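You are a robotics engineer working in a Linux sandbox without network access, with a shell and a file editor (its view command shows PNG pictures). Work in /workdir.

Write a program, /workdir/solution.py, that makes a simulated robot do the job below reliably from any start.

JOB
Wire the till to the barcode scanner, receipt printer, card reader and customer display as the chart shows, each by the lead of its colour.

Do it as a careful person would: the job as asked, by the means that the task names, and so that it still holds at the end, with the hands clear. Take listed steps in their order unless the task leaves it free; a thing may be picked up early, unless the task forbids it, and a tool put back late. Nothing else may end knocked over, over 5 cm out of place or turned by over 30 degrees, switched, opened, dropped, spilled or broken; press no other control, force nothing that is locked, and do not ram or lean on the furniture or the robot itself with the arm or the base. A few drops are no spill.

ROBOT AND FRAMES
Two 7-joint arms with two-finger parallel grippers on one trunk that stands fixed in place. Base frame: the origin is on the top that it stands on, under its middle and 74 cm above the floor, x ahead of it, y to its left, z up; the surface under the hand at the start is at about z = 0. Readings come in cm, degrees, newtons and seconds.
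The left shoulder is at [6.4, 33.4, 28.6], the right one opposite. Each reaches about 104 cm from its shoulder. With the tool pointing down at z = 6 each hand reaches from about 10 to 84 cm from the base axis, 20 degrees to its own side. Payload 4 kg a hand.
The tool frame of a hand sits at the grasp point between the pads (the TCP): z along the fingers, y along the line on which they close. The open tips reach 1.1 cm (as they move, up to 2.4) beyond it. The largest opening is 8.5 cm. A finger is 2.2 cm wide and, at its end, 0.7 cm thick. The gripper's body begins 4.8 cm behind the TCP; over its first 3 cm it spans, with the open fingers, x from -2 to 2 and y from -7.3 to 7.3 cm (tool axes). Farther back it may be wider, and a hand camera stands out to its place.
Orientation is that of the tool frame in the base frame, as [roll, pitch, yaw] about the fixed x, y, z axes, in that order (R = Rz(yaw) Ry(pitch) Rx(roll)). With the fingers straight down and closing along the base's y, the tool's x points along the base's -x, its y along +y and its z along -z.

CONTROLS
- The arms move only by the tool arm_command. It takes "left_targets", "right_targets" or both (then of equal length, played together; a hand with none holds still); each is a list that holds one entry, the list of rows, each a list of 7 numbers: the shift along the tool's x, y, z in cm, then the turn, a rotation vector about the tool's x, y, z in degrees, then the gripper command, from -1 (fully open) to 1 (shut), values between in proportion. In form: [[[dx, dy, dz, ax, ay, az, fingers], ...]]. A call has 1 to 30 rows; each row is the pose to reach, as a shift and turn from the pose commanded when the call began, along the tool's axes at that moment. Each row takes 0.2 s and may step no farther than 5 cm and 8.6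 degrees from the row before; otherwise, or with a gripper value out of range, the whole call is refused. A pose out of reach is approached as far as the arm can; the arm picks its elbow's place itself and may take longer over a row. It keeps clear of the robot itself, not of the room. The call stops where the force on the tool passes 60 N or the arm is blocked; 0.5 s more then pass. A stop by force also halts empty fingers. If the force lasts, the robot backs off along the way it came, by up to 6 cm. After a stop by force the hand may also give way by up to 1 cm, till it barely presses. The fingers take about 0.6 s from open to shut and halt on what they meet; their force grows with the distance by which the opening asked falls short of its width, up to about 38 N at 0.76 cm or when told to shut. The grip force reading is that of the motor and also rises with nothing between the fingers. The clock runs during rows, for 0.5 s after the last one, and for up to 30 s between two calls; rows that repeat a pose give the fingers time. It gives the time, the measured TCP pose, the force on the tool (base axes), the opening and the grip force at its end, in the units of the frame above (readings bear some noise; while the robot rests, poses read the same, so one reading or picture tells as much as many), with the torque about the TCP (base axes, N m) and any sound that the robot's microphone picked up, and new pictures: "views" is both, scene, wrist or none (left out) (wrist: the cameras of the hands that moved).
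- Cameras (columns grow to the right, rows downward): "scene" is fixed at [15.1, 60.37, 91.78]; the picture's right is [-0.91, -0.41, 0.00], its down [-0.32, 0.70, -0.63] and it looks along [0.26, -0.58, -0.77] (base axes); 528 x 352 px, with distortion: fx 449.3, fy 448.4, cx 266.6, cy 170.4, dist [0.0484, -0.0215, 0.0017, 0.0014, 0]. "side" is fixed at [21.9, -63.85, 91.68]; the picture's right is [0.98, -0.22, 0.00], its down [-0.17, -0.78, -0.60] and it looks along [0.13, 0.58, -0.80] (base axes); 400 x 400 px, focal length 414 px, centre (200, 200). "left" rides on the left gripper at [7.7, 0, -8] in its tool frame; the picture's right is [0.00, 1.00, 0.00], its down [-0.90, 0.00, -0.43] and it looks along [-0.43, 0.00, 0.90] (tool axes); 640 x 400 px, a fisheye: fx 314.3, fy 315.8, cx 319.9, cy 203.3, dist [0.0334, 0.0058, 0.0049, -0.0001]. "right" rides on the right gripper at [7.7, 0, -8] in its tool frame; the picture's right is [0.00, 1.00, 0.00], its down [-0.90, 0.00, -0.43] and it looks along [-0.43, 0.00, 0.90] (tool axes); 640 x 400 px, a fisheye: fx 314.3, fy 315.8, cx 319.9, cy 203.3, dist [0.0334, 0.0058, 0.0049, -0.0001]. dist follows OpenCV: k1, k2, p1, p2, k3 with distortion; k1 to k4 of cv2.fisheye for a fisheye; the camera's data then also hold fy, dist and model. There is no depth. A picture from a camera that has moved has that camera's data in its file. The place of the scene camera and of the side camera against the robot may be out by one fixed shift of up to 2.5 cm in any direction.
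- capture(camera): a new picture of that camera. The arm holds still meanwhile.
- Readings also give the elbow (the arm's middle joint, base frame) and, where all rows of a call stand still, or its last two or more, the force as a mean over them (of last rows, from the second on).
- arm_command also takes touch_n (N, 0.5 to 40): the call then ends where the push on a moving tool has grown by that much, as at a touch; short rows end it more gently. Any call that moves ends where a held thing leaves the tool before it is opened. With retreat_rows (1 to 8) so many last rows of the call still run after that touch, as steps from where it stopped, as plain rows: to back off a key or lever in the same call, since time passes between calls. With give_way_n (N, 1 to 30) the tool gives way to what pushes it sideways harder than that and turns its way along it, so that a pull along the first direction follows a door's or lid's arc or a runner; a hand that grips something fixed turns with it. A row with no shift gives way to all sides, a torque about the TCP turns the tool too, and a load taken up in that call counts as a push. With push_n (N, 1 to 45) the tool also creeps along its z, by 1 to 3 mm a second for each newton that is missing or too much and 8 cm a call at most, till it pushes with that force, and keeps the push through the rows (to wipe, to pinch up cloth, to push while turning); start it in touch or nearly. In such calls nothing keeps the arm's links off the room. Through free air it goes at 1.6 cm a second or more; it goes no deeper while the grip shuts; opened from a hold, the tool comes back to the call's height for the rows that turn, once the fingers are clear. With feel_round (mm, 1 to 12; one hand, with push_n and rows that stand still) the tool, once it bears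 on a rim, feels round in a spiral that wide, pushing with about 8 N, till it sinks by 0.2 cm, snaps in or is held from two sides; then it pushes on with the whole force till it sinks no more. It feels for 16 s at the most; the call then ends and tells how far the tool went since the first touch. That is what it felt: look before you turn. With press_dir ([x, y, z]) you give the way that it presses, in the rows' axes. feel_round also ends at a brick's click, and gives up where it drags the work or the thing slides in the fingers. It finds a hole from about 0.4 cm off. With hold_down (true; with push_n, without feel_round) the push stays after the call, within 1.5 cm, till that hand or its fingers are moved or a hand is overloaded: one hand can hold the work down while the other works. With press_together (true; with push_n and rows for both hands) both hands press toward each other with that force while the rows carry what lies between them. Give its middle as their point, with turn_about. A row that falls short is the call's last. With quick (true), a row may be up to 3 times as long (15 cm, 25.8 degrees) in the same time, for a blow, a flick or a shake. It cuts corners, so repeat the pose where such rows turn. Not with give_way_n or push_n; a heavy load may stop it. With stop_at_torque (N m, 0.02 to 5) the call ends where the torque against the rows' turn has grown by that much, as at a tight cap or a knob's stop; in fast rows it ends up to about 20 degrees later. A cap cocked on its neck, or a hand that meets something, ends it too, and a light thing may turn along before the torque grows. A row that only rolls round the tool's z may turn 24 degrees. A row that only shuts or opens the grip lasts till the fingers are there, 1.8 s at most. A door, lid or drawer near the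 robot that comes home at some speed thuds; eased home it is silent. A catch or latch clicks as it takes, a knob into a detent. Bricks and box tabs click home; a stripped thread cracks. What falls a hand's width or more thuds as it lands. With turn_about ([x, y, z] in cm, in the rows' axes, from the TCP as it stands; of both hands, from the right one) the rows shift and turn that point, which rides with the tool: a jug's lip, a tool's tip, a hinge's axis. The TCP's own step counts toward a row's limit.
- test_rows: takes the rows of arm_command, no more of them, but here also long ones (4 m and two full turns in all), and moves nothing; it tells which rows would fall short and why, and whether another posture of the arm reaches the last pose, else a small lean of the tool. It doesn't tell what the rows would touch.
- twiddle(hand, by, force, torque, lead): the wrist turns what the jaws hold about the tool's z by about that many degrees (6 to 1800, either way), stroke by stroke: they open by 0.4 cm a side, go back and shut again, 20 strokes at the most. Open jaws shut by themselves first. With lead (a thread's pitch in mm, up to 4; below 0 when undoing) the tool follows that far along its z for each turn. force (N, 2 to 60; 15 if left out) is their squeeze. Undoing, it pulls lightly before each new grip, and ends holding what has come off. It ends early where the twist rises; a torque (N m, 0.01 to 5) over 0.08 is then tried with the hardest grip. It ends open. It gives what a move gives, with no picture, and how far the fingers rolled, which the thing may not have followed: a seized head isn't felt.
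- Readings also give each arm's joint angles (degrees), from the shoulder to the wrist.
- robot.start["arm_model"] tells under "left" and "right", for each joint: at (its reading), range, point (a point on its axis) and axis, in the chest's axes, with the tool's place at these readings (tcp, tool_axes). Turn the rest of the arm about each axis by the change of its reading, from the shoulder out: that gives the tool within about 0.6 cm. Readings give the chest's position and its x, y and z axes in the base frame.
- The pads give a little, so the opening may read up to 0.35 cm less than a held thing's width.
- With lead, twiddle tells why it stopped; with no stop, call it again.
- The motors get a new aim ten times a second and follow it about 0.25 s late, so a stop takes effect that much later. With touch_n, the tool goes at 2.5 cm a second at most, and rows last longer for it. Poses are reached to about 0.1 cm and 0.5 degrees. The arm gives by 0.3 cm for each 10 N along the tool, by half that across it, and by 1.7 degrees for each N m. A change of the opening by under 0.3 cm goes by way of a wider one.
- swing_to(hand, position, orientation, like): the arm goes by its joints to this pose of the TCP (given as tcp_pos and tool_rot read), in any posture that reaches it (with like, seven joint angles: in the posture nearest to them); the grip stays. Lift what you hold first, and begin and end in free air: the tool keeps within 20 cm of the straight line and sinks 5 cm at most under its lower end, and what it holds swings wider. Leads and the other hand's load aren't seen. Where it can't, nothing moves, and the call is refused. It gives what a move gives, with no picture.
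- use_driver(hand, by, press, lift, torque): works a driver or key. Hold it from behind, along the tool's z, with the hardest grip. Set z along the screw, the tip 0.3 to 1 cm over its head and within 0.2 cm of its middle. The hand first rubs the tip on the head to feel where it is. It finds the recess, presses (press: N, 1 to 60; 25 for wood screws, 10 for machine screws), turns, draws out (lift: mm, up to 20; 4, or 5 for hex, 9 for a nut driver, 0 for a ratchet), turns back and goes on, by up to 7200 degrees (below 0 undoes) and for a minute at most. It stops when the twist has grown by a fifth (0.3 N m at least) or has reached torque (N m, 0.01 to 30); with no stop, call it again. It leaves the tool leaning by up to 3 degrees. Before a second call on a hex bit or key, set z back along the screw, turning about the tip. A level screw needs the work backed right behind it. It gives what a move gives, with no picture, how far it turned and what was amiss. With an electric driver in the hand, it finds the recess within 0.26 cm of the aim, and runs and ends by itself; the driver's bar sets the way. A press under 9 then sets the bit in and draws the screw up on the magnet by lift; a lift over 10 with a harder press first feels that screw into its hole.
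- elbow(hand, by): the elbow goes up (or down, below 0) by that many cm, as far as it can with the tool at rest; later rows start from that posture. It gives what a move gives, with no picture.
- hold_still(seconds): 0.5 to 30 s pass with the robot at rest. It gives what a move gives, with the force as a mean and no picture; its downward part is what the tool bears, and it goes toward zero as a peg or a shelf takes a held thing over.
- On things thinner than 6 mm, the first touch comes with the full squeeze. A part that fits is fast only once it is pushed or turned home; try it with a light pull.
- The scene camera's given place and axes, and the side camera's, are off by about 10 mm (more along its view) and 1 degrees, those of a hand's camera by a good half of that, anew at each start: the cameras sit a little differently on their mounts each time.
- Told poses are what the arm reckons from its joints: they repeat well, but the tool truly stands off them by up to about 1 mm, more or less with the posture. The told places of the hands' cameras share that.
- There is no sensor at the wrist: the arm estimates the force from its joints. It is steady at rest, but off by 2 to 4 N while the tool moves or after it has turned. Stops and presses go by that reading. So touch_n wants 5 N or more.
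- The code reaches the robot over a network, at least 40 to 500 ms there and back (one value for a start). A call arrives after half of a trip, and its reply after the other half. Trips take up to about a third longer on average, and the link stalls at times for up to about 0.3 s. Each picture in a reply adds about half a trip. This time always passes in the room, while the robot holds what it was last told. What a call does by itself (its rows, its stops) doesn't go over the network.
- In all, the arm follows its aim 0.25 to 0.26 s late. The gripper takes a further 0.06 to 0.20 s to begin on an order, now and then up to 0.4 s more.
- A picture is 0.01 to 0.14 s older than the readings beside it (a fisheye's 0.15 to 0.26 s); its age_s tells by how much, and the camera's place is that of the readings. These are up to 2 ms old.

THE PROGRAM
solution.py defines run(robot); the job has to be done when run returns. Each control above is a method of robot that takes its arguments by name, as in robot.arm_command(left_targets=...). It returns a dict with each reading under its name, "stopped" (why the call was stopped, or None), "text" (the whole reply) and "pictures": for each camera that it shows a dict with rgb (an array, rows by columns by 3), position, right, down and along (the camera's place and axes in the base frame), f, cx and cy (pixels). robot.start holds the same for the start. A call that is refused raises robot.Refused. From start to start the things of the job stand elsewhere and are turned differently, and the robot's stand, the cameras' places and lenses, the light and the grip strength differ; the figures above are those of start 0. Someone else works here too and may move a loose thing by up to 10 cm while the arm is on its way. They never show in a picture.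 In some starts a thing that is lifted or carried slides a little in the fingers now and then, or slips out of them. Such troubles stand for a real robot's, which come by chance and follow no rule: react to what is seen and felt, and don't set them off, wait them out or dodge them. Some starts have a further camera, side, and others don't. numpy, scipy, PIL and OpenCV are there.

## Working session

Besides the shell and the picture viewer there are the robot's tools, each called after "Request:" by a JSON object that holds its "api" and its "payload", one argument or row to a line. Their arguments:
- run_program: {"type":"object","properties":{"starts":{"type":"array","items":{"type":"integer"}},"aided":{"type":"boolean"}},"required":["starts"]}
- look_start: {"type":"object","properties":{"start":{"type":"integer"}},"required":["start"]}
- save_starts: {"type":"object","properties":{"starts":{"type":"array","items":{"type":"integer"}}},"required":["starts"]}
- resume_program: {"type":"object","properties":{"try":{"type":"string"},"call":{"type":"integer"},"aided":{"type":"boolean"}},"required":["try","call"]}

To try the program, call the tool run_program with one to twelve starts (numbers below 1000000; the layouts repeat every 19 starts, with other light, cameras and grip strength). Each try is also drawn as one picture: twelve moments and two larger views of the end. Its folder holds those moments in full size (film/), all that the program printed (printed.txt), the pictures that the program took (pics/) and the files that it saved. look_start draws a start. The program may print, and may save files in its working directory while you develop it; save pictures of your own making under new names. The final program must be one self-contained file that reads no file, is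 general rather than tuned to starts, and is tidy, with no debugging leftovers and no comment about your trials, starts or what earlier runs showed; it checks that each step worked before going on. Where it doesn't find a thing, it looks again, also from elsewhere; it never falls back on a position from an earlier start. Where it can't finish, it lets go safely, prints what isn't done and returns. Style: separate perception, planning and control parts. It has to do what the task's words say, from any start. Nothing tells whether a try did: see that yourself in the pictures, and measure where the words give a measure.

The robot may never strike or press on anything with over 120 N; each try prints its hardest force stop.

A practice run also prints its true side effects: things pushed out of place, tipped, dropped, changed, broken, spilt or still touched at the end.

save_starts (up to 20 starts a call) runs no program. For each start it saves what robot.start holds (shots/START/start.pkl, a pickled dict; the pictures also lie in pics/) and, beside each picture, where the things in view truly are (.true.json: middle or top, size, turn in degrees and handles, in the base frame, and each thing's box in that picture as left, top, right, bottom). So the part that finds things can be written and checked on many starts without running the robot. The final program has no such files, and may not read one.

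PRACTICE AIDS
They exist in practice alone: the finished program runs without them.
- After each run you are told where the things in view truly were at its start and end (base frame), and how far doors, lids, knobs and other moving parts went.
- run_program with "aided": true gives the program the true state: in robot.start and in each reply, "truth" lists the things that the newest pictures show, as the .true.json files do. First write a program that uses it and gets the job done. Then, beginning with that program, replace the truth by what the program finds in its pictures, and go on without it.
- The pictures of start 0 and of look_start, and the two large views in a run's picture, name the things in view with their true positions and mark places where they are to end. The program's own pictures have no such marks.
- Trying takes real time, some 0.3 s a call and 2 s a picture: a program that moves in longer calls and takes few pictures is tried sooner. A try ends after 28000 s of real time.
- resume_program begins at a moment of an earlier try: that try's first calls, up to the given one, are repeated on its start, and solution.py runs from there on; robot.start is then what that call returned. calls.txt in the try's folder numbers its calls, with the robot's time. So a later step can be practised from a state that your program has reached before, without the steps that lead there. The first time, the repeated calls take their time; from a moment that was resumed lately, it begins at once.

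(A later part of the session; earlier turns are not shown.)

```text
#224   sight True [50.61 18.26  2.77] -45.1 [50.56 18.26  2.78] -45.1
#227   slip [-0.48  2.93] 1.72
#227   line up [-0.09 -0.1  -0.    0.    0.    0.  ]
      #230 arm_command snap None
#230   push {'push_n': 20.0} [-0.16  0.09 -0.09  0.2   1.6   0.28] [-13.2, 12.4, 5.8] snap
#234   check ('yellow', 'till') 0.18
#234 ('yellow', 'device') [29.1 22.6  0.6] -1 0.86 None
#236   shift 0.18 [24.6 22.9  2.4] [22.6 26.4  2.4] right 0.9
#245   grip [-4.9  0.1  0. ] 1.6 0.07 width 0.27
#250 ('yellow', 'device') [24.9 22.1  0.6] -60 0.72 None
#253   shift 0.16 [25.8 23.7  2.8] [27.2 17.9  2.8] right 0.93
#257   grip [-0.7  0.  -0. ] 2.45 0.46 width 1.72
#263 ('yellow', 'device') [27.7 17.4  0.6] -46 0.72 ('left', 8.8)
#276   grip [-0.3  0.  -0. ] 3.3 0.0 width 1.72
#280   sight True [58.23 28.32  2.79] -45.9 [58.2  28.33  2.79] -46.0
#283   slip [0.   0.38] 1.68
#283   line up [-0.   -0.09 -0.    0.    0.   -0.  ]
      #286 arm_command snap None
#286   push {'push_n': 20.0} [ 0.09  0.11 -0.02 -0.3   1.1   0.31] [-13.5, 12.1, 5.9] snap
#290   check ('yellow', 'device') 0.1
#293   check ('green', 'device') -0.2
#293   check ('blue', 'device') 0.04
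#299   check ('blue', 'till') -0.06
#299   check ('green', 'till') -0.05
#299   check ('yellow', 'till') 0.11
#301   check ('red', 'till') 0.07
#310   check ('yellow', 'device') 0.08
#310   check ('red', 'device') 0.18
#310 All four leads are plugged in at both ends.
wall 1153 cpu 78 sim 758.2 calls 311 pics 63

start 34: the program ran to its end; ended at 596 s after 267 calls; force stops 0; side effects: none; picture: runs/012_start34/film.png
truly, at the start (base frame, cm): red lead middle [17.9, -10.7, 0.3]; red plug middle [27.2, 3.3, 0.6], turned -26.0 degrees; red plug middle [22.9, 5.3, 0.6], turned -26.0 degrees; yellow lead middle [37.6, -6.3, 0.3]; yellow plug middle [38.2, 10.9, 0.6], turned 23.0 degrees; yellow plug middle [33.8, 9.0, 0.6], turned 23.0 degrees; blue lead middle [17.1, 35.3, 0.3]; blue plug middle [24.6, 20.0, 0.7], turned -162.0 degrees; blue plug middle [20.0, 18.5, 0.7], turned -162.0 degrees; green lead middle [29.7, 36.0, 0.3]; green plug middle [35.1, 20.1, 0.6], turned -169.0 degrees; green plug middle [30.4, 19.2, 0.6], turned -169.0 degrees; receipt printer middle [47.4, 32.1, 4.7], turned -87.0 degrees; card reader middle [49.5, -11.0, 4.0], turned -90.0 degrees; till middle [49.5, 10.0, 9.7], turned -90.0 degrees; customer display middle [46.8, -23.8, 7.3], turned -95.0 degrees
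truly, at the end (base frame, cm): red lead middle [28.6, 24.6, 1.1]; red plug middle [41.6, 7.1, 2.8], turned -90.0 degrees; red plug middle [41.7, 45.9, 2.8], turned -90.0 degrees; yellow lead middle [27.2, 23.3, 1.6]; yellow plug middle [41.5, 18.7, 2.9], turned -90.0 degrees; yellow plug middle [39.5, 31.7, 2.8], turned -87.0 degrees; blue lead middle [27.6, 6.0, 1.1]; blue plug middle [41.8, 12.9, 2.8], turned -90.0 degrees; blue plug middle [41.8, -11.0, 2.8], turned -90.0 degrees; green lead middle [27.8, -10.1, 1.1]; green plug middle [41.3, -23.4, 2.8], turned -96.0 degrees; green plug middle [41.6, 1.3, 2.8], turned -90.0 degrees; receipt printer middle [47.4, 32.1, 4.7], turned -87.0 degrees; barcode scanner middle [49.6, 46.0, 6.6], turned -90.0 degrees; till middle [49.5, 10.0, 9.7], turned -90.0 degrees; wiring chart middle [70.0, 37.3, 13.3], turned -87.0 degrees
   check ('blue', 'till') -0.11
#141 ('red', 'till') [27.2  3.3  0.6] 65 0.94 ('right', 3.7)
#148   grip [-0.4  0.   0. ] 3.3 0.0 width 1.73
#152   sight True [42.86  7.07  2.81] -0.0 [42.88  7.12  2.81] -0.0
#155   slip [-0.11  1.73] 1.68
#155   line up [ 0.1  0.  -0.   0.   0.  -0. ]
      #158 arm_command snap None
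#158   push {'push_n': 20.0} [-0.15  0.06  0.02 -0.5   1.1   0.31] [-20.1, -2.1, 3.9] snap
#162   check ('red', 'till') -0.03
#162 ('red', 'device') [23.1  7.   0.6] 44 0.94 ('left', 8.8)
#173   grip [-1.3  0.   0. ] 2.45 0.26 width 1.68
#180   sight True [42.84 45.93  2.79] -0.4 [42.84 45.9   2.8 ] -0.2
#183   slip [-0.18 -1.78] 1.68
#183   line up [ 0.13 -0.01 -0.    0.    0.    0.  ]
      #186 arm_command snap None
#186   push {'push_n': 20.0} [-0.29  0.04 -0.06  0.    1.4  -0.08] [-19.6, 1.1, 4.0] snap
#190   check ('red', 'device') -0.16
#190 ('green', 'till') [30.1 18.8  0.6] -80 0.93 ('right', 4.3)
#202   grip [-1. -0.  0.] 2.8 0.02 width 1.15
#206   sight True [42.75  1.27  2.79] -0.0 [42.8   1.28  2.8 ] -0.0
#209   slip [-0.04  2.43] 1.2
#209   line up [ 0.2   0.06 -0.    0.    0.   -0.  ]
      #212 arm_command snap None
#212   push {'push_n': 20.0} [-0.01  0.03 -0.02 -0.5   0.6   0.01] [-20.8, -3.1, 5.4] snap
#216   check ('green', 'till') -0.18
#216 ('green', 'device') [36.9 18.1  0.6] -118 0.94 ('right', 5.7)
#218   shift 0.1 [36.4 17.1  2.6] [29.3 20.7  2.6] right 0.96
#222   grip [ 1.2  0.  -0. ] 2.8 0.0 width 1.2
#228 ('green', 'device') [29.2 21.9  0.6] -82 0.72 ('right', 3.7)
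#231   stale [(array([29.6, 21.9,  0.6]), -125, 0.95)]
#231 ('green', 'device') [29.6 21.9  0.6] -125 0.95 ('right', 5.0)
#238   grip [-0.3  0.   0. ] 2.8 0.0 width 1.15
#243   sight True [ 40.33 -23.13   2.79] -5.8 [ 40.33 -23.15   2.8 ] -5.7
#246   slip [-0.1   3.03] 1.15
#246   line up [ 0.02  0.03 -0.    0.    0.    0.  ]
#249   push {'push_n': 20.0} [ 1.86 -0.04 -0.12 -0.1   0.9   0.15] [-7.4, -1.6, -2.9] 
      #250 arm_command snap None
#250   push {'push_n': 20.0} [ 2.34 -0.12 -0.1  -0.3   1.4   0.15] [-19.1, 0.3, 6.2] snap
#254   check ('green', 'device') -0.02
#256   check ('green', 'device') 0.01
#256   check ('blue', 'device') 0.0
#258   check ('yellow', 'till') -0.04
#258   check ('blue', 'till') -0.1
#258   check ('green', 'till') -0.18
#260   check ('red', 'till') -0.01
#267   check ('yellow', 'device') -0.18
#267   check ('red', 'device') -0.12
#267 All four leads are plugged in at both ends.
wall 934 cpu 66 sim 595.6 calls 268 pics 58

start 35: the program ran to its end; ended at 583 s after 262 calls; force stops 0; side effects: none; picture: runs/012_start35/film.png
truly, at the start (base frame, cm): red lead middle [11.4, -8.4, 0.3]; red plug middle [22.9, 3.8, 0.6], turned -35.0 degrees; red plug middle [19.0, 6.6, 0.6], turned -35.0 degrees; yellow lead middle [26.5, -5.6, 0.3]; yellow plug middle [32.0, 10.3, 0.6], turned -11.0 degrees; yellow plug middle [27.3, 11.2, 0.6], turned -11.0 degrees; blue lead middle [30.5, 33.6, 0.3]; blue plug middle [24.0, 17.9, 0.7], turned 149.0 degrees; blue plug middle [19.8, 20.4, 0.7], turned 149.0 degrees; green lead middle [35.6, 39.9, 0.4]; green plug middle [35.9, 23.0, 0.6], turned 167.0 degrees; green plug middle [31.1, 24.1, 0.6], turned 167.0 degrees; card reader middle [46.0, -9.7, 4.0], turned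 -89.0 degrees; barcode scanner middle [47.3, 43.4, 6.6], turned -89.0 degrees; till middle [49.5, 10.0, 9.7], turned -90.0 degrees; customer display middle [46.3, -23.5, 7.3], turned -84.0 degrees
truly, at the end (base frame, cm): red lead middle [28.1, 22.5, 1.3]; red plug middle [41.6, 7.1, 2.8], turned -90.0 degrees; red plug middle [41.1, 43.4, 2.8], turned -89.0 degrees; yellow lead middle [26.2, 17.7, 0.9]; yellow plug middle [41.7, 18.7, 2.8], turned -90.0 degrees; yellow plug middle [38.6, 30.7, 2.8], turned -88.0 degrees; blue lead middle [29.8, 9.1, 1.4]; blue plug middle [41.8, 12.9, 2.8], turned -90.0 degrees; blue plug middle [41.8, -9.7, 2.8], turned -89.0 degrees; green lead middle [27.9, -10.9, 1.1]; green plug middle [40.4, -24.0, 2.8], turned -84.0 degrees; green plug middle [41.7, 1.3, 2.8], turned -90.0 degrees; barcode scanner middle [49.0, 43.5, 6.6], turned -89.0 degrees; receipt printer middle [46.5, 31.0, 4.7], turned -88.0 degrees; wiring chart middle [70.2, 35.9, 13.3], turned -93.0 degrees; till middle [49.6, 10.0, 9.7], turned -90.0 degrees
.0 width 1.15
#135   sight True [ 39.58 -24.11   2.8 ] 5.9 [ 39.63 -24.11   2.8 ] 5.9
#138   slip [ 0.11 -0.13] 1.15
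#138   line up [ 0.04 -0.01 -0.    0.    0.    0.  ]
      #141 arm_command snap None
#141   push {'push_n': 20.0} [ 2.05  0.06 -0.05 -0.2   0.6   0.03] [-2.7, 1.7, 0.4] snap
#145   check ('green', 'device') -0.01
#145 ('blue', 'till') [25.2 16.1  0.7] -115 0.93 ('right', 5.2)
#153   grip [-0.4  0.  -0. ] 3.2 0.0 width 1.61
#157   sight True [42.79 12.99  2.78] -0.0 [42.8  12.97  2.79] -0.0
#160   slip [0.11 1.08] 1.61
#160   line up [ 0.06 -0.1  -0.    0.    0.   -0.  ]
      #163 arm_command snap None
#163   push {'push_n': 20.0} [-0.04  0.01 -0.01 -0.4   1.4   0.11] [-19.6, -4.4, 3.1] snap
#167   check ('blue', 'till') -0.12
#167 ('blue', 'device') [20.5 20.9  0.7] -124 0.95 ('right', 4.9)
#174   grip [-1.3  0.   0. ] 2.35 0.29 width 1.61
#178   sight True [39.35 -9.77  2.78] 1.6 [39.37 -9.78  2.79] 1.6
#181   slip [-0.02  0.31] 1.61
#181   line up [ 0.05 -0.03 -0.    0.    0.   -0.  ]
#184   push {'push_n': 20.0} [ 1.8   0.    0.01 -0.1  -0.2  -0.15] [-1.2, -0.4, -1.0] 
      #185 arm_command snap None
#185   push {'push_n': 20.0} [ 3.5   0.04  0.02 -0.3   0.7   0.25] [-18.2, 1.1, 5.5] snap
#189   check ('blue', 'device') 0.02
#189 ('yellow', 'till') [31.8 10.5  0.6] 80 0.9 ('left', 4.5)
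#201   grip [-0.3  0.  -0. ] 3.3 0.0 width 1.73
#205   sight True [42.75 18.74  2.8 ] -0.0 [42.78 18.71  2.8 ] -0.0
#208   slip [0.07 2.15] 1.68
#208   line up [ 0.11 -0.08 -0.    0.    0.    0.  ]
      #211 arm_command snap None
#211   push {'push_n': 20.0} [ 0.03 -0.01 -0.02  0.2   1.2  -0.1 ] [-20.2, -1.0, 7.3] snap
#215   check ('yellow', 'till') -0.1
#215 ('yellow', 'device') [26.9 14.1  0.6] 36 0.93 ('right', 3.8)
#227   grip [-0.4 -0.  -0. ] 3.3 0.0 width 1.73
#231   sight True [39.37 30.57  2.79] 3.0 [39.36 30.58  2.79] 3.1
#234   slip [-0.02 -1.42] 1.73
#234   line up [ 0.04 -0.   -0.    0.    0.   -0.  ]
      #237 arm_command snap None
#237   push {'push_n': 20.0} [0.27 0.18 0.01 0.2  1.1  0.22] [-15.2, -3.8, 4.1] snap
#241   check ('yellow', 'device') -0.13
#252   check ('green', 'device') 0.01
#252   check ('blue', 'device') 0.01
#255   check ('yellow', 'till') -0.11
#255   check ('blue', 'till') -0.17
#255   check ('green', 'till') -0.17
#257   check ('yellow', 'device') -0.15
#257   check ('red', 'till') -0.12
#261   check ('red', 'device') -0.02
#261 All four leads are plugged in at both ends.
wall 876 cpu 58 sim 582.7 calls 262 pics 55

start 36: the program ran to its end; ended at 576 s after 277 calls; force stops 0; side effects: none; picture: runs/012_start36/film.png
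truly, at the start (base frame, cm): red lead middle [11.9, -5.3, 0.3]; red plug middle [24.1, 6.3, 0.6], turned -38.0 degrees; red plug middle [20.3, 9.3, 0.6], turned -38.0 degrees; yellow lead middle [36.1, -7.1, 0.3]; yellow plug middle [38.5, 9.8, 0.6], turned 7.0 degrees; yellow plug middle [33.7, 9.2, 0.6], turned 7.0 degrees; blue lead middle [20.3, 45.5, 0.3]; blue plug middle [28.6, 30.6, 0.7], turned -159.0 degrees; blue plug middle [24.1, 28.9, 0.7], turned -159.0 degrees; green lead middle [34.2, 39.6, 0.3]; green plug middle [35.0, 22.8, 0.6], turned 174.0 degrees; green plug middle [30.2, 23.2, 0.6], turned 174.0 degrees; card reader middle [47.0, -10.0, 4.0], turned -81.0 degrees; customer display middle [49.5, -24.5, 7.3], turned -90.0 degrees; till middle [49.5, 10.0, 9.7], turned -90.0 degrees; receipt printer middle [47.1, 32.9, 4.7], turned -88.0 degrees
truly, at the end (base frame, cm): red lead middle [28.2, 25.9, 1.0]; red plug middle [41.6, 7.1, 2.8], turned -90.0 degrees; red plug middle [41.3, 46.0, 2.8], turned -83.0 degrees; yellow lead middle [25.3, 24.9, 1.3]; yellow plug middle [39.2, 32.6, 2.8], turned -88.0 degrees; yellow plug middle [41.5, 18.7, 2.9], turned -93.0 degrees; blue lead middle [25.8, 1.1, 0.9]; blue plug middle [41.8, 12.8, 2.8], turned -90.0 degrees; blue plug middle [41.3, -10.8, 2.8], turned -81.0 degrees; green lead middle [27.8, -11.2, 1.1]; green plug middle [41.7, -24.6, 2.8], turned -90.0 degrees; green plug middle [41.6, 1.2, 2.8], turned -90.0 degrees; receipt printer middle [47.2, 32.9, 4.7], turned -88.0 degrees; barcode scanner middle [49.2, 47.0, 6.6], turned -83.0 degrees; till middle [49.5, 10.0, 9.7], turned -90.0 degrees; wiring chart middle [70.2, 41.5, 13.3], turned -88.0 degrees
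] 3.3 0.0 width 1.68
#152   sight True [42.9   7.16  2.81] 0.0 [42.89  7.15  2.81] 0.0
#155   slip [ 0.07 -0.46] 1.71
#155   line up [ 0.03 -0.03 -0.    0.    0.   -0.  ]
      #158 arm_command snap None
#158   push {'push_n': 20.0} [-0.03  0.   -0.   -0.5   1.3   0.28] [-20.8, -4.9, 6.5] snap
#162   check ('red', 'till') -0.06
#162 ('red', 'device') [20.3  9.4  0.6] 44 0.93 ('left', 11.7)
#175   grip [-0.3  0.  -0. ] 3.3 0.0 width 1.68
#181   sight True [40.09 45.81  2.8 ] 7.0 [40.1  45.78  2.8 ] 7.1
#184   slip [-0.04  0.09] 1.68
#184   line up [-0.03 -0.03 -0.    0.    0.    0.  ]
#187   push {'push_n': 20.0} [2.13 0.02 0.03 0.4  0.7  0.42] [-7.1, -2.0, 2.2] 
      #188 arm_command snap None
#188   push {'push_n': 20.0} [2.58 0.04 0.04 0.4  1.3  0.22] [-20.2, -2.1, 8.4] snap
#192   check ('red', 'device') -0.03
#192 ('green', 'till') [30.3 22.9  0.6] -95 0.93 ('right', 4.6)
#204   grip [-0.3  0.  -0. ] 2.8 0.02 width 1.19
#208   sight True [42.92  1.37  2.8 ] 0.0 [42.97  1.33  2.8 ] 0.0
#211   slip [ 0.07 -0.46] 1.19
#211   line up [ 0.02 -0.1  -0.    0.    0.   -0.  ]
      #214 arm_command snap None
#214   push {'push_n': 20.0} [-0.06  0.01 -0.01 -0.3   1.    0.18] [-20.6, -3.1, 5.5] snap
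#218   check ('green', 'till') -0.08
#218 ('green', 'device') [39.4 17.4  0.6] -103 0.93 ('right', 5.4)
#220   rake 0.39 [40.4 15.7  2.6] [36.  15.7  2.6] right 0.95
#226 ('green', 'device') [36.2 17.4  0.6] -102 0.95 ('right', 5.2)
#229   shift 0.12 [37.4 16.   2.6] [32.4 22.2  2.6] right 0.95
#233   grip [ 1.2 -0.  -0. ] 2.3 0.0 width 1.19
#239 ('green', 'device') [32.8 23.4  0.6] -111 0.72 ('right', 4.0)
#242   stale [(array([36.6, 21.6,  0.6]), -104, 0.94)]
#242 ('green', 'device') [36.6 21.6  0.6] -104 0.94 ('right', 4.3)
#249   grip [-0.7  0.  -0. ] 2.8 0.0 width 1.15
#255   sight True [ 42.9 -24.5   2.8] 0.1 [ 42.92 -24.5    2.79] 0.1
#258   slip [ 0.   -0.02] 1.15
#258   line up [ 0.03 -0.   -0.    0.    0.    0.  ]
      #261 arm_command snap None
#261   push {'push_n': 20.0} [-0.   -0.05 -0.06 -0.2   1.1   0.01] [-19.1, 2.2, 6.6] snap
#265   check ('green', 'device') -0.09
#267   check ('blue', 'device') -0.23
#267   check ('green', 'device') -0.08
#269   check ('yellow', 'till') 0.16
#269   check ('blue', 'till') -0.03
#269   check ('green', 'till') -0.05
#271   check ('red', 'till') -0.02
#277   check ('yellow', 'device') -0.33
#277   check ('red', 'device') 0.08
#277 All four leads are plugged in at both ends.
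wall 936 cpu 64 sim 575.6 calls 278 pics 60

start 37: the program ran to its end; ended at 395 s after 163 calls; force stops 0; side effects: yellow lead a is still touched; picture: runs/012_start37/film.png
truly, at the start (base frame, cm): red lead middle [28.9, -8.1, 0.3]; red plug middle [28.1, 8.7, 0.6], turned 11.0 degrees; red plug middle [23.4, 7.8, 0.6], turned 11.0 degrees; yellow lead middle [39.5, -8.7, 3.1]; yellow plug middle [37.1, 6.6, 0.6], turned 14.0 degrees; yellow plug middle [32.5, 5.5, 0.6], turned 14.0 degrees; blue lead middle [22.7, 34.2, 0.3]; blue plug middle [24.5, 17.3, 0.7], turned 178.0 degrees; blue plug middle [19.7, 17.5, 0.7], turned 178.0 degrees; green lead middle [36.1, 33.8, 0.3]; green plug middle [35.2, 16.7, 0.6], turned 153.0 degrees; green plug middle [30.9, 18.8, 0.6], turned 153.0 degrees; barcode scanner middle [49.5, 46.0, 6.6], turned -90.0 degrees; receipt printer middle [49.5, 32.5, 4.7], turned -90.0 degrees; card reader middle [45.9, -10.9, 4.0], turned -84.0 degrees; customer display middle [47.3, -25.2, 7.3], turned -88.0 degrees
truly, at the end (base frame, cm): red lead middle [28.3, -8.0, 0.3]; red plug middle [28.1, 8.7, 0.6], turned 11.0 degrees; red plug middle [19.3, 7.2, 0.6], turned 24.0 degrees; yellow lead middle [30.4, 19.1, 4.7]; yellow plug middle [29.1, 25.7, 16.0], turned -176.0 degrees; yellow plug middle [41.7, 32.5, 2.8], turned -90.0 degrees; blue lead middle [22.7, 34.2, 0.3]; blue plug middle [24.4, 17.3, 0.7], turned 175.0 degrees; blue plug middle [19.7, 17.5, 0.7], turned 178.0 degrees; green lead middle [36.2, 33.9, 0.3]; green plug middle [35.2, 16.7, 0.6], turned 153.0 degrees; green plug middle [31.1, 19.0, 0.6], turned 152.0 degrees; receipt printer middle [49.6, 32.5, 4.7], turned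 -90.0 degrees; till middle [49.5, 10.0, 9.7], turned -90.0 degrees; barcode scanner middle [49.5, 46.0, 6.6], turned -90.0 degrees; card reader middle [45.9, -10.9, 4.0], turned -84.0 degrees
ay([41.6, 15.2,  0.6]), 47, 0.81)]
#97 ('yellow', 'till') [41.6 15.2  0.6] 47 0.81 ('left', 1.6)
#99   shift 0.21 [37.6 10.1  2.4] [32.2  7.5  2.4] left 0.87
#103   grip [-6.3 -0.5 18. ] 1.6 0.0 width 0.28
#108 ('yellow', 'till') [38.4  8.9  0.6] 8 0.72 ('left', 2.3)
#111   stale [(array([41.2, 10.5,  0.6]), 32, 0.84)]
#111 ('yellow', 'till') [41.2 10.5  0.6] 32 0.84 ('left', 1.4)
#113   shift 0.09 [38.3  8.4  2.4] [32.7 10.7  2.4] left 0.84
#117   grip [-3.4 -0.1  3. ] 1.6 0.0 width 0.25
#123 ('yellow', 'till') [36.1 10.7  0.6] -1 0.72 ('left', 2.2)
#126   stale [(array([39.7, 13.8,  0.6]), 39, 0.82)]
#126 ('yellow', 'till') [39.7 13.8  0.6] 39 0.82 ('left', 1.8)
#128   shift 0.08 [37.5 11.8  2.4] [28.7 22.7  2.4] right 0.88
#137   grip [-2.9  0.  -0. ] 2.4 0.0 width 0.72
      #141 arm_command None stopped in row 9 (right hand): the force on the tool changed by as much as was asked; the commanded pose now lies on the row's line, as far along as the tool got
#143 ('yellow', 'till') [29.5 25.5  0.6] 74 0.72 ('right', 8.0)
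#156   grip [-0.3  0.   0. ] 3.3 0.0 width 1.07
#156   roll 63.84766411448182
#161   grip [-0.3  0.   0. ] 2.3 0.0 width 1.15
Traceback (most recent call last):
  File "solution.py", line 2157, in run
    _run(_spy)
    ~~~~^^^^^^
  File "solution.py", line 2113, in run
    missing = [f"the {colour} lead isn't seen to be home in the {end}" for colour, end in job.work()]
                                                                                          ~~~~~~~~^^
  File "solution.py", line 2097, in work
    self.step()
    ~~~~~~~~~^^
  File "solution.py", line 2084, in step
    self.connect(plug, port)
    ~~~~~~~~~~~~^^^^^^^^^^^^
  File "solution.py", line 2064, in connect
    self.pick(arm, seen, grasp)
    ~~~~~~~~~^^^^^^^^^^^^^^^^^^
  File "solution.py", line 1874, in pick
    self.regrip(views)
    ~~~~~~~~~~~^^^^^^^
  File "solution.py", line 1856, in regrip
    self.put_away(roll)
    ~~~~~~~~~~~~~^^^^^^
  File "solution.py", line 1893, in put_away
    laying = plan_laying(self.bench, arm.look(), self.load, roll)
  File "solution.py", line 1538, in plan_laying
    for tool in righting_tools(grip, there, roll):
                ~~~~~~~~~~~~~~^^^^^^^^^^^^^^^^^^^
  File "solution.py", line 1528, in righting_tools
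    for a in [angle] + [-angle] * (abs(roll) > 70.0)]
                       ~~~~~~~~~^~~~~~~~~~~~~~~~~~~~
TypeError: can't multiply sequence by non-int of type 'numpy.bool'

wall 538 cpu 65 sim 394.9 calls 164 pics 29

start 38: the program ran to its end; ended at 1021 s after 418 calls; force stops 0; side effects: none; picture: runs/012_start38/film.png
truly, at the start (base frame, cm): red lead middle [18.8, -37.7, 0.3]; red plug middle [24.9, -22.0, 0.6], turned -13.0 degrees; red plug middle [20.3, -20.9, 0.6], turned -13.0 degrees; yellow lead middle [37.0, -30.5, 0.3]; yellow plug middle [36.2, -13.3, 0.6], turned 31.0 degrees; yellow plug middle [32.1, -15.8, 0.6], turned 31.0 degrees; blue lead middle [21.3, 19.3, 0.3]; blue plug middle [27.4, 3.4, 0.7], turned -167.0 degrees; blue plug middle [22.7, 2.4, 0.7], turned -167.0 degrees; green lead middle [32.0, 12.2, 0.3]; green plug middle [37.2, -3.9, 0.6], turned -170.0 degrees; green plug middle [32.5, -4.7, 0.6], turned -170.0 degrees; card reader middle [47.0, -31.4, 4.0], turned -93.0 degrees; customer display middle [47.0, -43.8, 7.3], turned -89.0 degrees; receipt printer middle [49.5, 12.5, 4.7], turned -90.0 degrees; till middle [49.5, -10.0, 9.7], turned -90.0 degrees
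truly, at the end (base frame, cm): red lead middle [32.9, 3.1, 2.0]; red plug middle [40.3, 26.2, 2.8], turned -85.0 degrees; red plug middle [41.6, -12.9, 2.8], turned -90.0 degrees; yellow lead middle [27.7, 2.8, 2.8]; yellow plug middle [41.5, -1.3, 2.8], turned -91.0 degrees; yellow plug middle [41.6, 12.5, 2.8], turned -90.0 degrees; blue lead middle [26.1, -19.2, 1.1]; blue plug middle [41.8, -7.1, 2.8], turned -90.0 degrees; blue plug middle [41.7, -31.5, 2.8], turned -93.0 degrees; green lead middle [31.7, -22.3, 1.5]; green plug middle [41.6, -18.7, 2.8], turned -90.0 degrees; green plug middle [40.8, -43.9, 2.8], turned -90.0 degrees; receipt printer middle [49.6, 12.5, 4.7], turned -90.0 degrees; barcode scanner middle [48.2, 26.9, 6.6], turned -85.0 degrees; till middle [49.5, -10.0, 9.7], turned -90.0 degrees; wiring chart middle [69.9, 28.2, 13.3], turned -88.0 degrees
6, 0.69)]
#268 ('blue', 'till') [29.7 -0.1  0.7] 76 0.69 ('left', 3.0)
#275   stale [(array([29.6, -0.9,  0.7]), -90, 0.72)]
#275 ('blue', 'till') [29.6 -0.9  0.7] -90 0.72 ('right', 3.8)
#283   stale [(array([29.6, -0.4,  0.7]), 105, 0.63)]
#283 ('blue', 'till') [29.6 -0.4  0.7] 105 0.63 ('left', 3.6)
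#290   stale [(array([29.6, -1. ,  0.7]), -90, 0.76)]
#290 ('blue', 'till') [29.6 -1.   0.7] -90 0.76 ('right', 3.8)
#297   stale [(array([29.7, -0.1,  0.7]), 76, 0.66)]
#297 ('blue', 'till') [29.7 -0.1  0.7] 76 0.66 ('left', 3.9)
#306   stale [(array([29.6, -1. ,  0.7]), -90, 0.73)]
#306 ('blue', 'till') [29.6 -1.   0.7] -90 0.73 ('right', 3.8)
#314   stale [(array([29.7, -0.1,  0.7]), 77, 0.69)]
#314 ('blue', 'till') [29.7 -0.1  0.7] 77 0.69 ('left', 3.0)
#321   stale [(array([29.6, -1. ,  0.7]), -90, 0.76)]
#321 ('blue', 'till') [29.6 -1.   0.7] -90 0.76 ('right', 3.8)
#329   stale [(array([29.8, -0.1,  0.7]), 76, 0.67)]
#329 ('blue', 'till') [29.8 -0.1  0.7] 76 0.67 ('left', 2.9)
#336   stale [(array([29.6, -1. ,  0.7]), -90, 0.71)]
#336 ('blue', 'till') [29.6 -1.   0.7] -90 0.71 ('right', 3.8)
#344   stale [(array([29.8, -0.1,  0.7]), 76, 0.67)]
#344 ('blue', 'till') [29.8 -0.1  0.7] 76 0.67 ('left', 3.0)
#352   stale [(array([29.6, -1. ,  0.7]), -89, 0.73)]
#352 ('blue', 'till') [29.6 -1.   0.7] -89 0.73 ('right', 3.7)
#360   stale [(array([29.8, -0.1,  0.7]), 76, 0.67)]
#360 ('blue', 'till') [29.8 -0.1  0.7] 76 0.67 ('left', 3.0)
#367   stale [(array([29.6, -1. ,  0.7]), -90, 0.77)]
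#367 ('blue', 'till') [29.6 -1.   0.7] -90 0.77 ('right', 3.8)
#375   shift 0.17 [29.6  3.7  2.4] [22.3  7.   2.4] right 0.58
#379   grip [-4.4 -0.1  6. ] 1.6 0.1 width 0.23
#384 ('blue', 'till') [26.1  4.8  0.7] -30 0.72 ('right', 2.2)
#392   grip [-1.3  0.   0. ] 3.2 0.6 width 1.6
#396   sight True [42.8  -7.24  2.8 ] -0.1 [42.78 -7.23  2.8 ] -0.1
#399   slip [-0.   -1.19] 1.6
#399   line up [ 0.06  0.02 -0.    0.    0.   -0.  ]
      #402 arm_command snap None
#402   push {'push_n': 20.0} [-0.16  0.03 -0.02 -0.3   0.8   0.41] [-18.7, 1.4, 2.3] snap
#406   check ('blue', 'till') -0.14
#410   check ('blue', 'device') -0.11
#410   check ('green', 'device') -0.17
#413   check ('blue', 'till') -0.11
#413   check ('yellow', 'till') -0.09
#413   check ('green', 'till') -0.24
#415   check ('red', 'till') -0.12
#418   check ('yellow', 'device') 0.21
#418   check ('red', 'device') 0.1
#418 All four leads are plugged in at both ends.
wall 1237 cpu 100 sim 1020.3 calls 419 pics 81

start 39: the program ran to its end; ended at 662 s after 334 calls; force stops 0; side effects: none; picture: runs/012_start39/film.png
truly, at the start (base frame, cm): red lead middle [23.4, -23.7, 0.4]; red plug middle [29.3, -8.0, 0.6], turned -13.0 degrees; red plug middle [24.6, -7.0, 0.6], turned -12.0 degrees; yellow lead middle [27.0, -11.1, 0.3]; yellow plug middle [38.2, 1.4, 0.6], turned -33.0 degrees; yellow plug middle [34.2, 4.1, 0.6], turned -33.0 degrees; blue lead middle [26.9, 24.2, 0.3]; blue plug middle [24.0, 7.5, 0.7], turned 164.0 degrees; blue plug middle [19.4, 8.9, 0.7], turned 164.0 degrees; green lead middle [31.0, 35.2, 0.4]; green plug middle [35.0, 18.6, 0.6], turned -175.0 degrees; green plug middle [30.0, 18.7, 0.6], turned -172.0 degrees; card reader middle [49.5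, -11.0, 4.0], turned -90.0 degrees; barcode scanner middle [46.7, 47.1, 6.6], turned -87.0 degrees; customer display middle [49.5, -24.5, 7.3], turned -90.0 degrees; receipt printer middle [49.5, 32.5, 4.7], turned -90.0 degrees
truly, at the end (base frame, cm): red lead middle [32.3, 22.7, 1.7]; red plug middle [40.5, 46.4, 2.8], turned -79.0 degrees; red plug middle [41.6, 7.1, 2.8], turned -90.0 degrees; yellow lead middle [27.0, 20.0, 0.9]; yellow plug middle [41.6, 18.6, 2.8], turned -90.0 degrees; yellow plug middle [41.6, 32.5, 2.8], turned -90.0 degrees; blue lead middle [27.6, 5.6, 1.1]; blue plug middle [41.8, 12.9, 2.8], turned -90.0 degrees; blue plug middle [41.8, -11.0, 2.8], turned -90.0 degrees; green lead middle [31.9, -2.7, 1.2]; green plug middle [41.7, 1.3, 2.8], turned -90.0 degrees; green plug middle [41.6, -24.4, 2.8], turned -93.0 degrees; receipt printer middle [49.5, 32.5, 4.7], turned -90.0 degrees; barcode scanner middle [48.5, 47.2, 6.6], turned -87.0 degrees; till middle [49.6, 10.0, 9.7], turned -90.0 degrees; wiring chart middle [70.0, 34.3, 13.3], turned -93.0 degrees
 ('red', 'device') -0.1
#204 ('blue', 'device') [19.   9.2  0.7] -107 0.95 ('right', 5.6)
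#214   grip [-0.1  0.   0. ] 2.35 0.79 width 1.6
#218   sight True [ 42.85 -10.83   2.78] 0.2 [ 42.85 -10.88   2.79] 0.2
#221   slip [ 0.1  -0.84] 1.6
#221   line up [ 0.04 -0.14 -0.    0.    0.   -0.  ]
      #224 arm_command snap None
#224   push {'push_n': 20.0} [ 0.02 -0.03 -0.02 -0.    1.2   0.32] [-19.2, -1.2, 1.1] snap
#228   check ('blue', 'device') -0.12
#228 ('blue', 'till') [25.4  8.2  0.7] -126 0.95 ('right', 4.3)
#235   grip [-0.7  0.   0. ] 2.35 0.67 width 1.6
#239   sight True [42.81 13.02  2.79] 0.1 [42.84 12.97  2.8 ] 0.1
#242   slip [-0.46  9.53] 1.6
#242   SETBACK the blue plug has slipped in the fingers
#244   put away [31.6  1.2  0.7]
#250 ('blue', 'till') [31.6  1.2  0.7] 35 0.72 ('right', 1.4)
#252   stale [(array([33.7,  0.8,  0.7]), -16, 0.96)]
#252 ('blue', 'till') [33.7  0.8  0.7] -16 0.96 ('right', 1.5)
#259   grip [-0.4  0.  -0. ] 3.2 0.0 width 1.6
#263   sight True [42.84 12.97  2.8 ] 0.1 [42.86 12.94  2.79] 0.1
#266   slip [ 0.32 -7.03] 1.6
#266   SETBACK the blue plug has slipped in the fingers
#268   put away [31.7  1.   0.7]
#274 ('blue', 'till') [31.7  1.   0.7] 35 0.72 ('right', 1.4)
#276   stale [(array([33.3,  0.3,  0.7]), -16, 0.96)]
#276 ('blue', 'till') [33.3  0.3  0.7] -16 0.96 ('right', 1.5)
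#283   grip [-0.3  0.  -0. ] 3.2 0.14 width 1.64
#287   sight True [42.86 12.94  2.79] 0.1 [42.87 12.91  2.79] 0.1
#290   slip [ 0.24 -6.53] 1.6
#290   SETBACK the blue plug has slipped in the fingers
#292   put away [31.9  0.6  0.7]
#298 ('blue', 'till') [31.9  0.6  0.7] 0 0.72 ('right', 1.0)
#300   stale [(array([35.1, -2.7,  0.7]), -45, 0.95)]
#300 ('blue', 'till') [35.1 -2.7  0.7] -45 0.95 ('right', 1.7)
#307   grip [-0.4  0.   0. ] 3.2 0.02 width 1.6
#311   sight True [42.87 12.91  2.79] 0.1 [42.87 12.89  2.8 ] 0.1
#314   slip [0.06 0.02] 1.6
#314   line up [ 0.01 -0.02 -0.    0.    0.    0.  ]
      #317 arm_command snap None
#317   push {'push_n': 20.0} [ 0.03  0.05 -0.   -0.4   1.2   0.38] [-19.9, -7.5, 3.4] snap
#321   check ('blue', 'till') -0.08
#324   check ('blue', 'device') -0.11
#324   check ('green', 'device') 0.03
#326   check ('blue', 'till') -0.04
#326   check ('yellow', 'till') 0.01
#326   check ('green', 'till') -0.12
#328   check ('red', 'till') -0.06
#334   check ('red', 'device') 0.0
#334   check ('yellow', 'device') 0.03
#334 All four leads are plugged in at both ends.
wall 1144 cpu 72 sim 662.1 calls 335 pics 74

start 40: the program ran to its end; ended at 683 s after 275 calls; force stops 0; side effects: none; picture: runs/012_start40/film.png
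truly, at the start (base frame, cm): red lead middle [22.3, 12.1, 0.3]; red plug middle [34.0, 24.6, 0.6], turned -17.0 degrees; red plug middle [29.4, 26.0, 0.6], turned -17.0 degrees; yellow lead middle [20.2, -3.8, 0.3]; yellow plug middle [32.9, 7.8, 0.6], turned -23.0 degrees; yellow plug middle [28.5, 9.6, 0.6], turned -23.0 degrees; blue lead middle [52.1, 50.2, 0.3]; blue plug middle [47.5, 33.9, 0.7], turned 157.0 degrees; blue plug middle [43.1, 35.7, 0.7], turned 158.0 degrees; green lead middle [48.4, 38.0, 0.3]; green plug middle [45.5, 21.3, 0.6], turned 163.0 degrees; green plug middle [40.9, 22.9, 0.6], turned 162.0 degrees; till middle [48.5, 9.1, 9.7], turned -136.0 degrees; card reader middle [34.3, -7.4, 4.0], turned -135.0 degrees; customer display middle [24.7, -17.0, 7.3], turned -135.0 degrees
truly, at the end (base frame, cm): red lead middle [45.4, 35.2, 0.9]; red plug middle [41.1, 12.5, 2.8], turned -136.0 degrees; red plug middle [67.9, 38.2, 2.8], turned -134.0 degrees; yellow lead middle [45.1, 38.0, 1.2]; yellow plug middle [49.4, 20.5, 2.8], turned -136.0 degrees; yellow plug middle [59.5, 28.9, 2.8], turned -135.0 degrees; blue lead middle [26.0, 18.2, 1.0]; blue plug middle [45.4, 16.4, 2.8], turned -135.0 degrees; blue plug middle [28.9, -2.0, 2.8], turned -135.0 degrees; green lead middle [18.3, 7.9, 1.0]; green plug middle [19.2, -11.4, 2.8], turned -135.0 degrees; green plug middle [37.0, 8.4, 2.7], turned -135.0 degrees; receipt printer middle [65.1, 23.3, 4.7], turned -135.0 degrees; barcode scanner middle [73.6, 32.6, 6.6], turned -135.0 degrees; till middle [48.7, 8.8, 9.7], turned -136.0 degrees; till roll middle [29.0, -43.1, 3.3], turned -110.0 degrees
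4 -0.17] 1.73
#147   line up [ 0.03 -0.03 -0.    0.    0.    0.  ]
      #150 arm_command snap None
#150   push {'push_n': 20.0} [ 1.37  0.1   0.08 -0.   -0.    0.07] [-3.2, 2.8, 1.1] snap
#154   check ('red', 'device') -0.24
#154 ('blue', 'till') [47.3 34.   0.7] -112 0.96 ('left', 4.7)
#162   grip [-0.4  0.  -0. ] 3.2 0.0 width 1.59
#166   sight True [45.96 15.88  2.78] -45.5 [45.93 15.82  2.79] -45.5
#169   slip [ 0.01 -0.21] 1.59
#169   line up [ 0.13 -0.15 -0.    0.    0.    0.  ]
      #172 arm_command snap None
#172   push {'push_n': 20.0} [-0.19 -0.06  0.01  0.1   1.4  -0.12] [-14.7, 14.8, 9.1] snap
#176   check ('blue', 'till') -0.09
#176 ('blue', 'device') [42.7 35.7  0.7] -93 0.96 ('left', 5.1)
#183   grip [-0.4  0.  -0. ] 3.2 0.0 width 1.59
#187   sight True [29.67 -2.8   2.79] -44.9 [29.66 -2.76  2.79] -45.1
#190   slip [0.02 0.21] 1.59
#190   line up [ 0.03  0.05 -0.    0.    0.   -0.  ]
      #193 arm_command snap None
#193   push {'push_n': 20.0} [-0.08 -0.07  0.05  0.2   1.   -0.32] [-13.7, 13.9, 7.3] snap
#197   check ('blue', 'device') -0.19
#197 ('yellow', 'device') [28.5  9.8  0.6] 67 0.93 ('left', 8.3)
#204   grip [-0.4 -0.   0. ] 3.3 0.0 width 1.73
#208   sight True [60.42 28.04  2.8 ] -44.9 [60.43 28.03  2.8 ] -44.9
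#211   slip [-0.09 -0.69] 1.73
#211   line up [ 0.03 -0.01 -0.    0.    0.   -0.  ]
      #214 arm_command snap None
#214   push {'push_n': 20.0} [-0.19  0.    0.03 -0.1   1.2   0.12] [-16.6, 12.6, 7.3] snap
#218   check ('yellow', 'device') -0.18
#218 ('yellow', 'till') [36.7  9.   0.6] -2 0.9 ('left', 5.0)
#220   shift 0.17 [32.2  9.5  2.4] [29.7 20.2  2.4] right 0.94
#231   grip [ -4.4   0.4 -15. ] 1.6 0.07 width 0.24
#236 ('yellow', 'till') [31.4 16.2  0.6] -62 0.72 ('right', 3.0)
#244   grip [-0.3  0.  -0. ] 3.3 0.0 width 1.73
#248   sight True [50.13 19.99  2.8 ] -45.5 [50.02 19.94  2.81] -45.5
#251   slip [ 0.06 -0.63] 1.67
#251   line up [-0.13 -0.3  -0.    0.    0.    0.  ]
      #254 arm_command snap None
#254   push {'push_n': 20.0} [0.26 0.08 0.05 0.4  1.1  0.37] [-6.6, 15.5, -2.9] snap
#258   check ('yellow', 'till') -0.23
#262   check ('green', 'device') 0.02
#262   check ('blue', 'device') -0.09
#265   check ('yellow', 'till') -0.24
#265   check ('green', 'till') -0.25
#265   check ('blue', 'till') -0.31
#267   check ('red', 'till') -0.15
#275   check ('red', 'device') -0.18
#275   check ('yellow', 'device') -0.12
#275 All four leads are plugged in at both ends.
wall 956 cpu 55 sim 683.0 calls 276 pics 57

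start 42: the program ran to its end; ended at 706 s after 290 calls; force stops 0; side effects: none; picture: runs/012_start42/film.png
truly, at the start (base frame, cm): red lead middle [28.3, -47.2, 0.3]; red plug middle [30.7, -30.6, 0.6], turned 0.0 degrees; red plug middle [25.9, -30.6, 0.6], turned 0.0 degrees; yellow lead middle [34.7, -36.9, 0.3]; yellow plug middle [36.7, -20.7, 0.6], turned -8.0 degrees; yellow plug middle [31.9, -20.0, 0.6], turned -8.0 degrees; blue lead middle [30.1, 4.2, 0.3]; blue plug middle [24.5, -11.8, 0.7], turned 153.0 degrees; blue plug middle [20.2, -9.6, 0.7], turned 154.0 degrees; green lead middle [25.3, 6.7, 0.4]; green plug middle [38.7, -4.9, 0.6], turned -132.0 degrees; green plug middle [33.9, -6.6, 0.6], turned -133.0 degrees; card reader middle [45.7, -30.8, 4.0], turned -88.0 degrees; customer display middle [49.6, -43.0, 7.3], turned -90.0 degrees; till middle [49.5, -10.0, 9.7], turned -90.0 degrees; receipt printer middle [49.5, 12.5, 4.7], turned -90.0 degrees
truly, at the end (base frame, cm): red lead middle [33.0, 2.0, 1.8]; red plug middle [41.6, 26.0, 2.7], turned -89.0 degrees; red plug middle [41.6, -13.0, 2.8], turned -90.0 degrees; yellow lead middle [25.6, 3.6, 0.9]; yellow plug middle [41.6, -1.4, 2.8], turned -90.0 degrees; yellow plug middle [41.6, 12.5, 2.8], turned -90.0 degrees; blue lead middle [29.7, -12.6, 1.3]; blue plug middle [41.8, -7.1, 2.8], turned -90.0 degrees; blue plug middle [41.8, -30.6, 2.8], turned -90.0 degrees; green lead middle [27.7, -30.8, 1.0]; green plug middle [41.6, -43.0, 2.8], turned -90.0 degrees; green plug middle [41.7, -18.8, 2.8], turned -90.0 degrees; receipt printer middle [49.6, 12.5, 4.7], turned -90.0 degrees; barcode scanner middle [49.6, 26.0, 6.6], turned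 -90.0 degrees; till middle [49.6, -10.0, 9.7], turned -90.0 degrees; wiring chart middle [69.6, 26.8, 13.3], turned -90.0 degrees
h 1.2
#165   sight True [ 42.97 -42.96   2.8 ] -0.3 [ 43.   -42.99   2.79] -0.2
#168   slip [-0.05 -0.5 ] 1.15
#168   line up [ 0.01  0.02 -0.    0.    0.   -0.  ]
      #171 arm_command snap None
#171   push {'push_n': 20.0} [-0.11 -0.03 -0.1  -0.    1.2   0.22] [-19.8, 1.5, 4.9] snap
#175   check ('green', 'device') -0.13
#175 ('blue', 'till') [ 24.4 -11.6   0.7] -120 0.95 ('right', 7.3)
#185   grip [-0.3 -0.  -0. ] 3.2 0.0 width 1.6
#189   sight True [42.85 -7.05  2.79] 0.0 [42.88 -7.07  2.8 ] 0.0
#192   slip [-0.01  1.19] 1.6
#192   line up [ 0.06 -0.03 -0.    0.    0.    0.  ]
      #195 arm_command snap None
#195   push {'push_n': 20.0} [-0.1   0.02 -0.02 -0.    1.1   0.2 ] [-19.1, 0.0, 3.4] snap
#199   check ('blue', 'till') -0.12
#199 ('blue', 'device') [16.5 -6.3  0.7] -143 0.96 ('left', 9.8)
#213   grip [-0.4  0.   0. ] 3.2 0.0 width 1.6
#218   sight True [ 39.08 -31.02   2.81] 2.3 [ 39.03 -31.01   2.8 ] 2.1
#221   slip [0.22 1.88] 1.6
#221   line up [-0.05 -0.   -0.    0.    0.   -0.  ]
#224   push {'push_n': 20.0} [ 2.99  0.06 -0.17  0.2   0.5  -0.19] [-2.6, -0.3, -1.5] 
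      #225 arm_command snap None
#225   push {'push_n': 20.0} [ 4.09  0.27 -0.16  0.2   0.7  -0.59] [-11.3, 5.7, -0.2] snap
#229   check ('blue', 'device') 0.18
#229 ('red', 'till') [ 26.4 -29.7   0.6] 85 0.94 ('left', 7.1)
#240   grip [-1.3  0.   0. ] 2.45 0.72 width 1.68
#244   sight True [ 42.78 -12.8    2.8 ] 0.0 [ 42.84 -12.89   2.8 ] 0.0
#247   slip [-0.12  2.42] 1.68
#247   line up [ 0.02 -0.09 -0.    0.    0.    0.  ]
      #250 arm_command snap None
#250   push {'push_n': 20.0} [-0.05 -0.01  0.02  0.41  1.6  -0.41] [-19.2, 5.2, 5.0] snap
#254   check ('red', 'till') 0.0
#254 ('red', 'device') [ 32.6 -22.6   0.6] 144 0.86 ('left', 6.8)
#261   grip [-1.  0.  0.] 3.3 0.07 width 1.73
#267   sight True [42.82 26.01  2.76] -0.1 [42.83 25.99  2.76] -0.1
#270   slip [-0.13  4.92] 1.73
#270   line up [ 0.04 -0.06 -0.    0.    0.    0.  ]
      #273 arm_command snap None
#273   push {'push_n': 20.0} [ 0.08  0.02  0.    0.2   1.6  -0.01] [-20.0, -0.9, 6.0] snap
#277   check ('red', 'device') 0.11
#281   check ('blue', 'device') 0.08
#281   check ('green', 'device') -0.12
#284   check ('yellow', 'till') -0.08
#284   check ('blue', 'till') -0.1
#284   check ('green', 'till') -0.21
#286   check ('red', 'till') -0.1
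#290   check ('red', 'device') 0.09
#290   check ('yellow', 'device') -0.03
#290 All four leads are plugged in at both ends.
wall 1008 cpu 79 sim 705.3 calls 291 pics 61

start 44: the program ran to its end; ended at 714 s after 299 calls; force stops 0; side effects: none; picture: runs/012_start44/film.png
truly, at the start (base frame, cm): red lead middle [16.3, 5.9, 0.3]; red plug middle [27.4, 18.5, 0.6], turned -33.0 degrees; red plug middle [23.4, 21.2, 0.6], turned -33.0 degrees; yellow lead middle [18.0, -5.0, 0.3]; yellow plug middle [30.0, 7.0, 0.6], turned -33.0 degrees; yellow plug middle [26.0, 9.6, 0.6], turned -33.0 degrees; blue lead middle [47.0, 37.3, 0.3]; blue plug middle [32.6, 27.2, 0.7], turned 116.0 degrees; blue plug middle [31.8, 32.0, 0.7], turned 130.0 degrees; green lead middle [51.7, 35.0, 0.4]; green plug middle [40.6, 22.5, 0.6], turned 133.0 degrees; green plug middle [37.6, 25.6, 0.6], turned 125.0 degrees; card reader middle [33.5, -5.0, 4.0], turned -141.0 degrees; till middle [48.5, 9.3, 9.7], turned -134.0 degrees; receipt printer middle [63.1, 25.7, 4.7], turned -139.0 degrees; customer display middle [23.1, -15.5, 7.3], turned -137.0 degrees
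truly, at the end (base frame, cm): red lead middle [45.6, 34.7, 1.2]; red plug middle [40.9, 12.3, 2.8], turned -134.0 degrees; red plug middle [69.1, 38.5, 2.8], turned -135.0 degrees; yellow lead middle [41.0, 32.1, 1.6]; yellow plug middle [58.0, 31.8, 2.8], turned -139.0 degrees; yellow plug middle [48.7, 20.8, 2.8], turned -130.0 degrees; blue lead middle [26.9, 19.7, 1.0]; blue plug middle [45.0, 16.4, 2.8], turned -132.0 degrees; blue plug middle [29.6, -0.8, 2.8], turned -140.0 degrees; green lead middle [28.5, 10.4, 2.7]; green plug middle [37.0, 8.0, 2.8], turned -133.0 degrees; green plug middle [19.0, -11.6, 2.8], turned -137.0 degrees; receipt printer middle [63.2, 25.7, 4.7], turned -139.0 degrees; barcode scanner middle [74.7, 32.8, 6.6], turned -135.0 degrees; till roll middle [29.0, -43.1, 3.3], turned -110.0 degrees; till middle [48.7, 9.0, 9.7], turned -132.0 degrees
0.01  1.3   0.82] [-12.9, 14.5, 1.8] snap
#166   check ('red', 'till') -0.22
#166 ('red', 'device') [25.2 25.5  0.6] 19 0.89 None
#168   shift 0.08 [22.4 24.5  2.4] [26.9 20.5  2.4] right 0.92
#172   grip [-2.9  0.   0. ] 2.4 0.12 width 0.6
#178 ('red', 'device') [29.7 21.5  0.6] 19 0.72 ('left', 11.6)
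#192   grip [-0.3  0.   0. ] 3.3 0.0 width 1.72
#197   sight True [69.87 37.44  2.75] -45.4 [69.89 37.43  2.77] -45.3
#200   slip [-0.03  0.15] 1.68
#200   line up [ 0.03  0.05 -0.    0.    0.    0.  ]
      #203 arm_command snap None
#203   push {'push_n': 20.0} [-0.09  0.04  0.02 -0.4   1.2  -0.11] [-18.2, 10.0, 5.3] snap
#207   check ('red', 'device') -0.12
#207 ('green', 'till') [40.5 22.6  0.6] -137 0.93 ('right', 5.0)
#219   grip [-0.7  0.   0. ] 2.8 0.0 width 1.2
#223   sight False [37.67  7.59  2.8 ] -43.6 [37.67  7.59  2.8 ] -43.6
#225   sight False [37.67  7.59  2.8 ] -43.6 [37.67  7.59  2.8 ] -43.6
#227   sight False [37.67  7.59  2.8 ] -43.6 [37.67  7.59  2.8 ] -43.6
#230   slip [0.05 1.49] 1.16
#230   line up [ 0.31 -0.06 -0.    0.    0.   -0.  ]
      #233 arm_command snap None
#233   push {'push_n': 20.0} [ 0.45 -0.18 -0.05 -0.3   1.    0.52] [-11.6, 8.5, -1.3] snap
#237   check ('green', 'till') -0.65
#237 ('green', 'device') [36.6 25.8  0.6] -116 0.86 ('right', 5.1)
#239   shift 0.38 [39.7 30.6  2.4] [43.6 29.8  2.4] left 0.81
#249   grip [ -5.4   0.3 -12. ] 1.6 0.31 width 0.32
#254 ('green', 'device') [38.2 30.   0.6] -179 0.72 ('left', 8.1)
#257   shift 0.18 [43.4 32.4  2.4] [45.7 40.1  2.4] left 0.87
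#261   grip [-5.4  0.1 -9. ] 2.4 0.0 width 0.28
#266 ('green', 'device') [44.8 34.7  0.6] -98 0.72 ('left', 5.2)
#274   grip [-1.3  0.  -0. ] 2.8 0.14 width 1.2
#279   sight True [ 18.38 -10.51   2.79] -46.8 [ 18.46 -10.55   2.79] -47.2
#282   slip [0.02 0.21] 1.2
#282   line up [ 0.14  0.01 -0.    0.    0.   -0.  ]
#285   push {'push_n': 20.0} [ 1.67 -0.11 -0.19 -0.1   0.9  -0.12] [-8.2, 8.2, 1.1] 
      #286 arm_command snap None
#286   push {'push_n': 20.0} [ 2.48 -0.42 -0.22 -0.3   1.5  -0.32] [-14.1, 11.3, 1.9] snap
#290   check ('green', 'device') 0.13
#292   check ('blue', 'device') 0.09
#292   check ('green', 'device') 0.16
#295   check ('yellow', 'till') -0.15
#295   check ('green', 'till') -0.59
#295   check ('blue', 'till') -0.35
#297   check ('red', 'till') -0.36
#299   check ('yellow', 'device') 0.01
#299   check ('red', 'device') -0.07
#299 All four leads are plugged in at both ends.
wall 1100 cpu 75 sim 714.2 calls 300 pics 60
```

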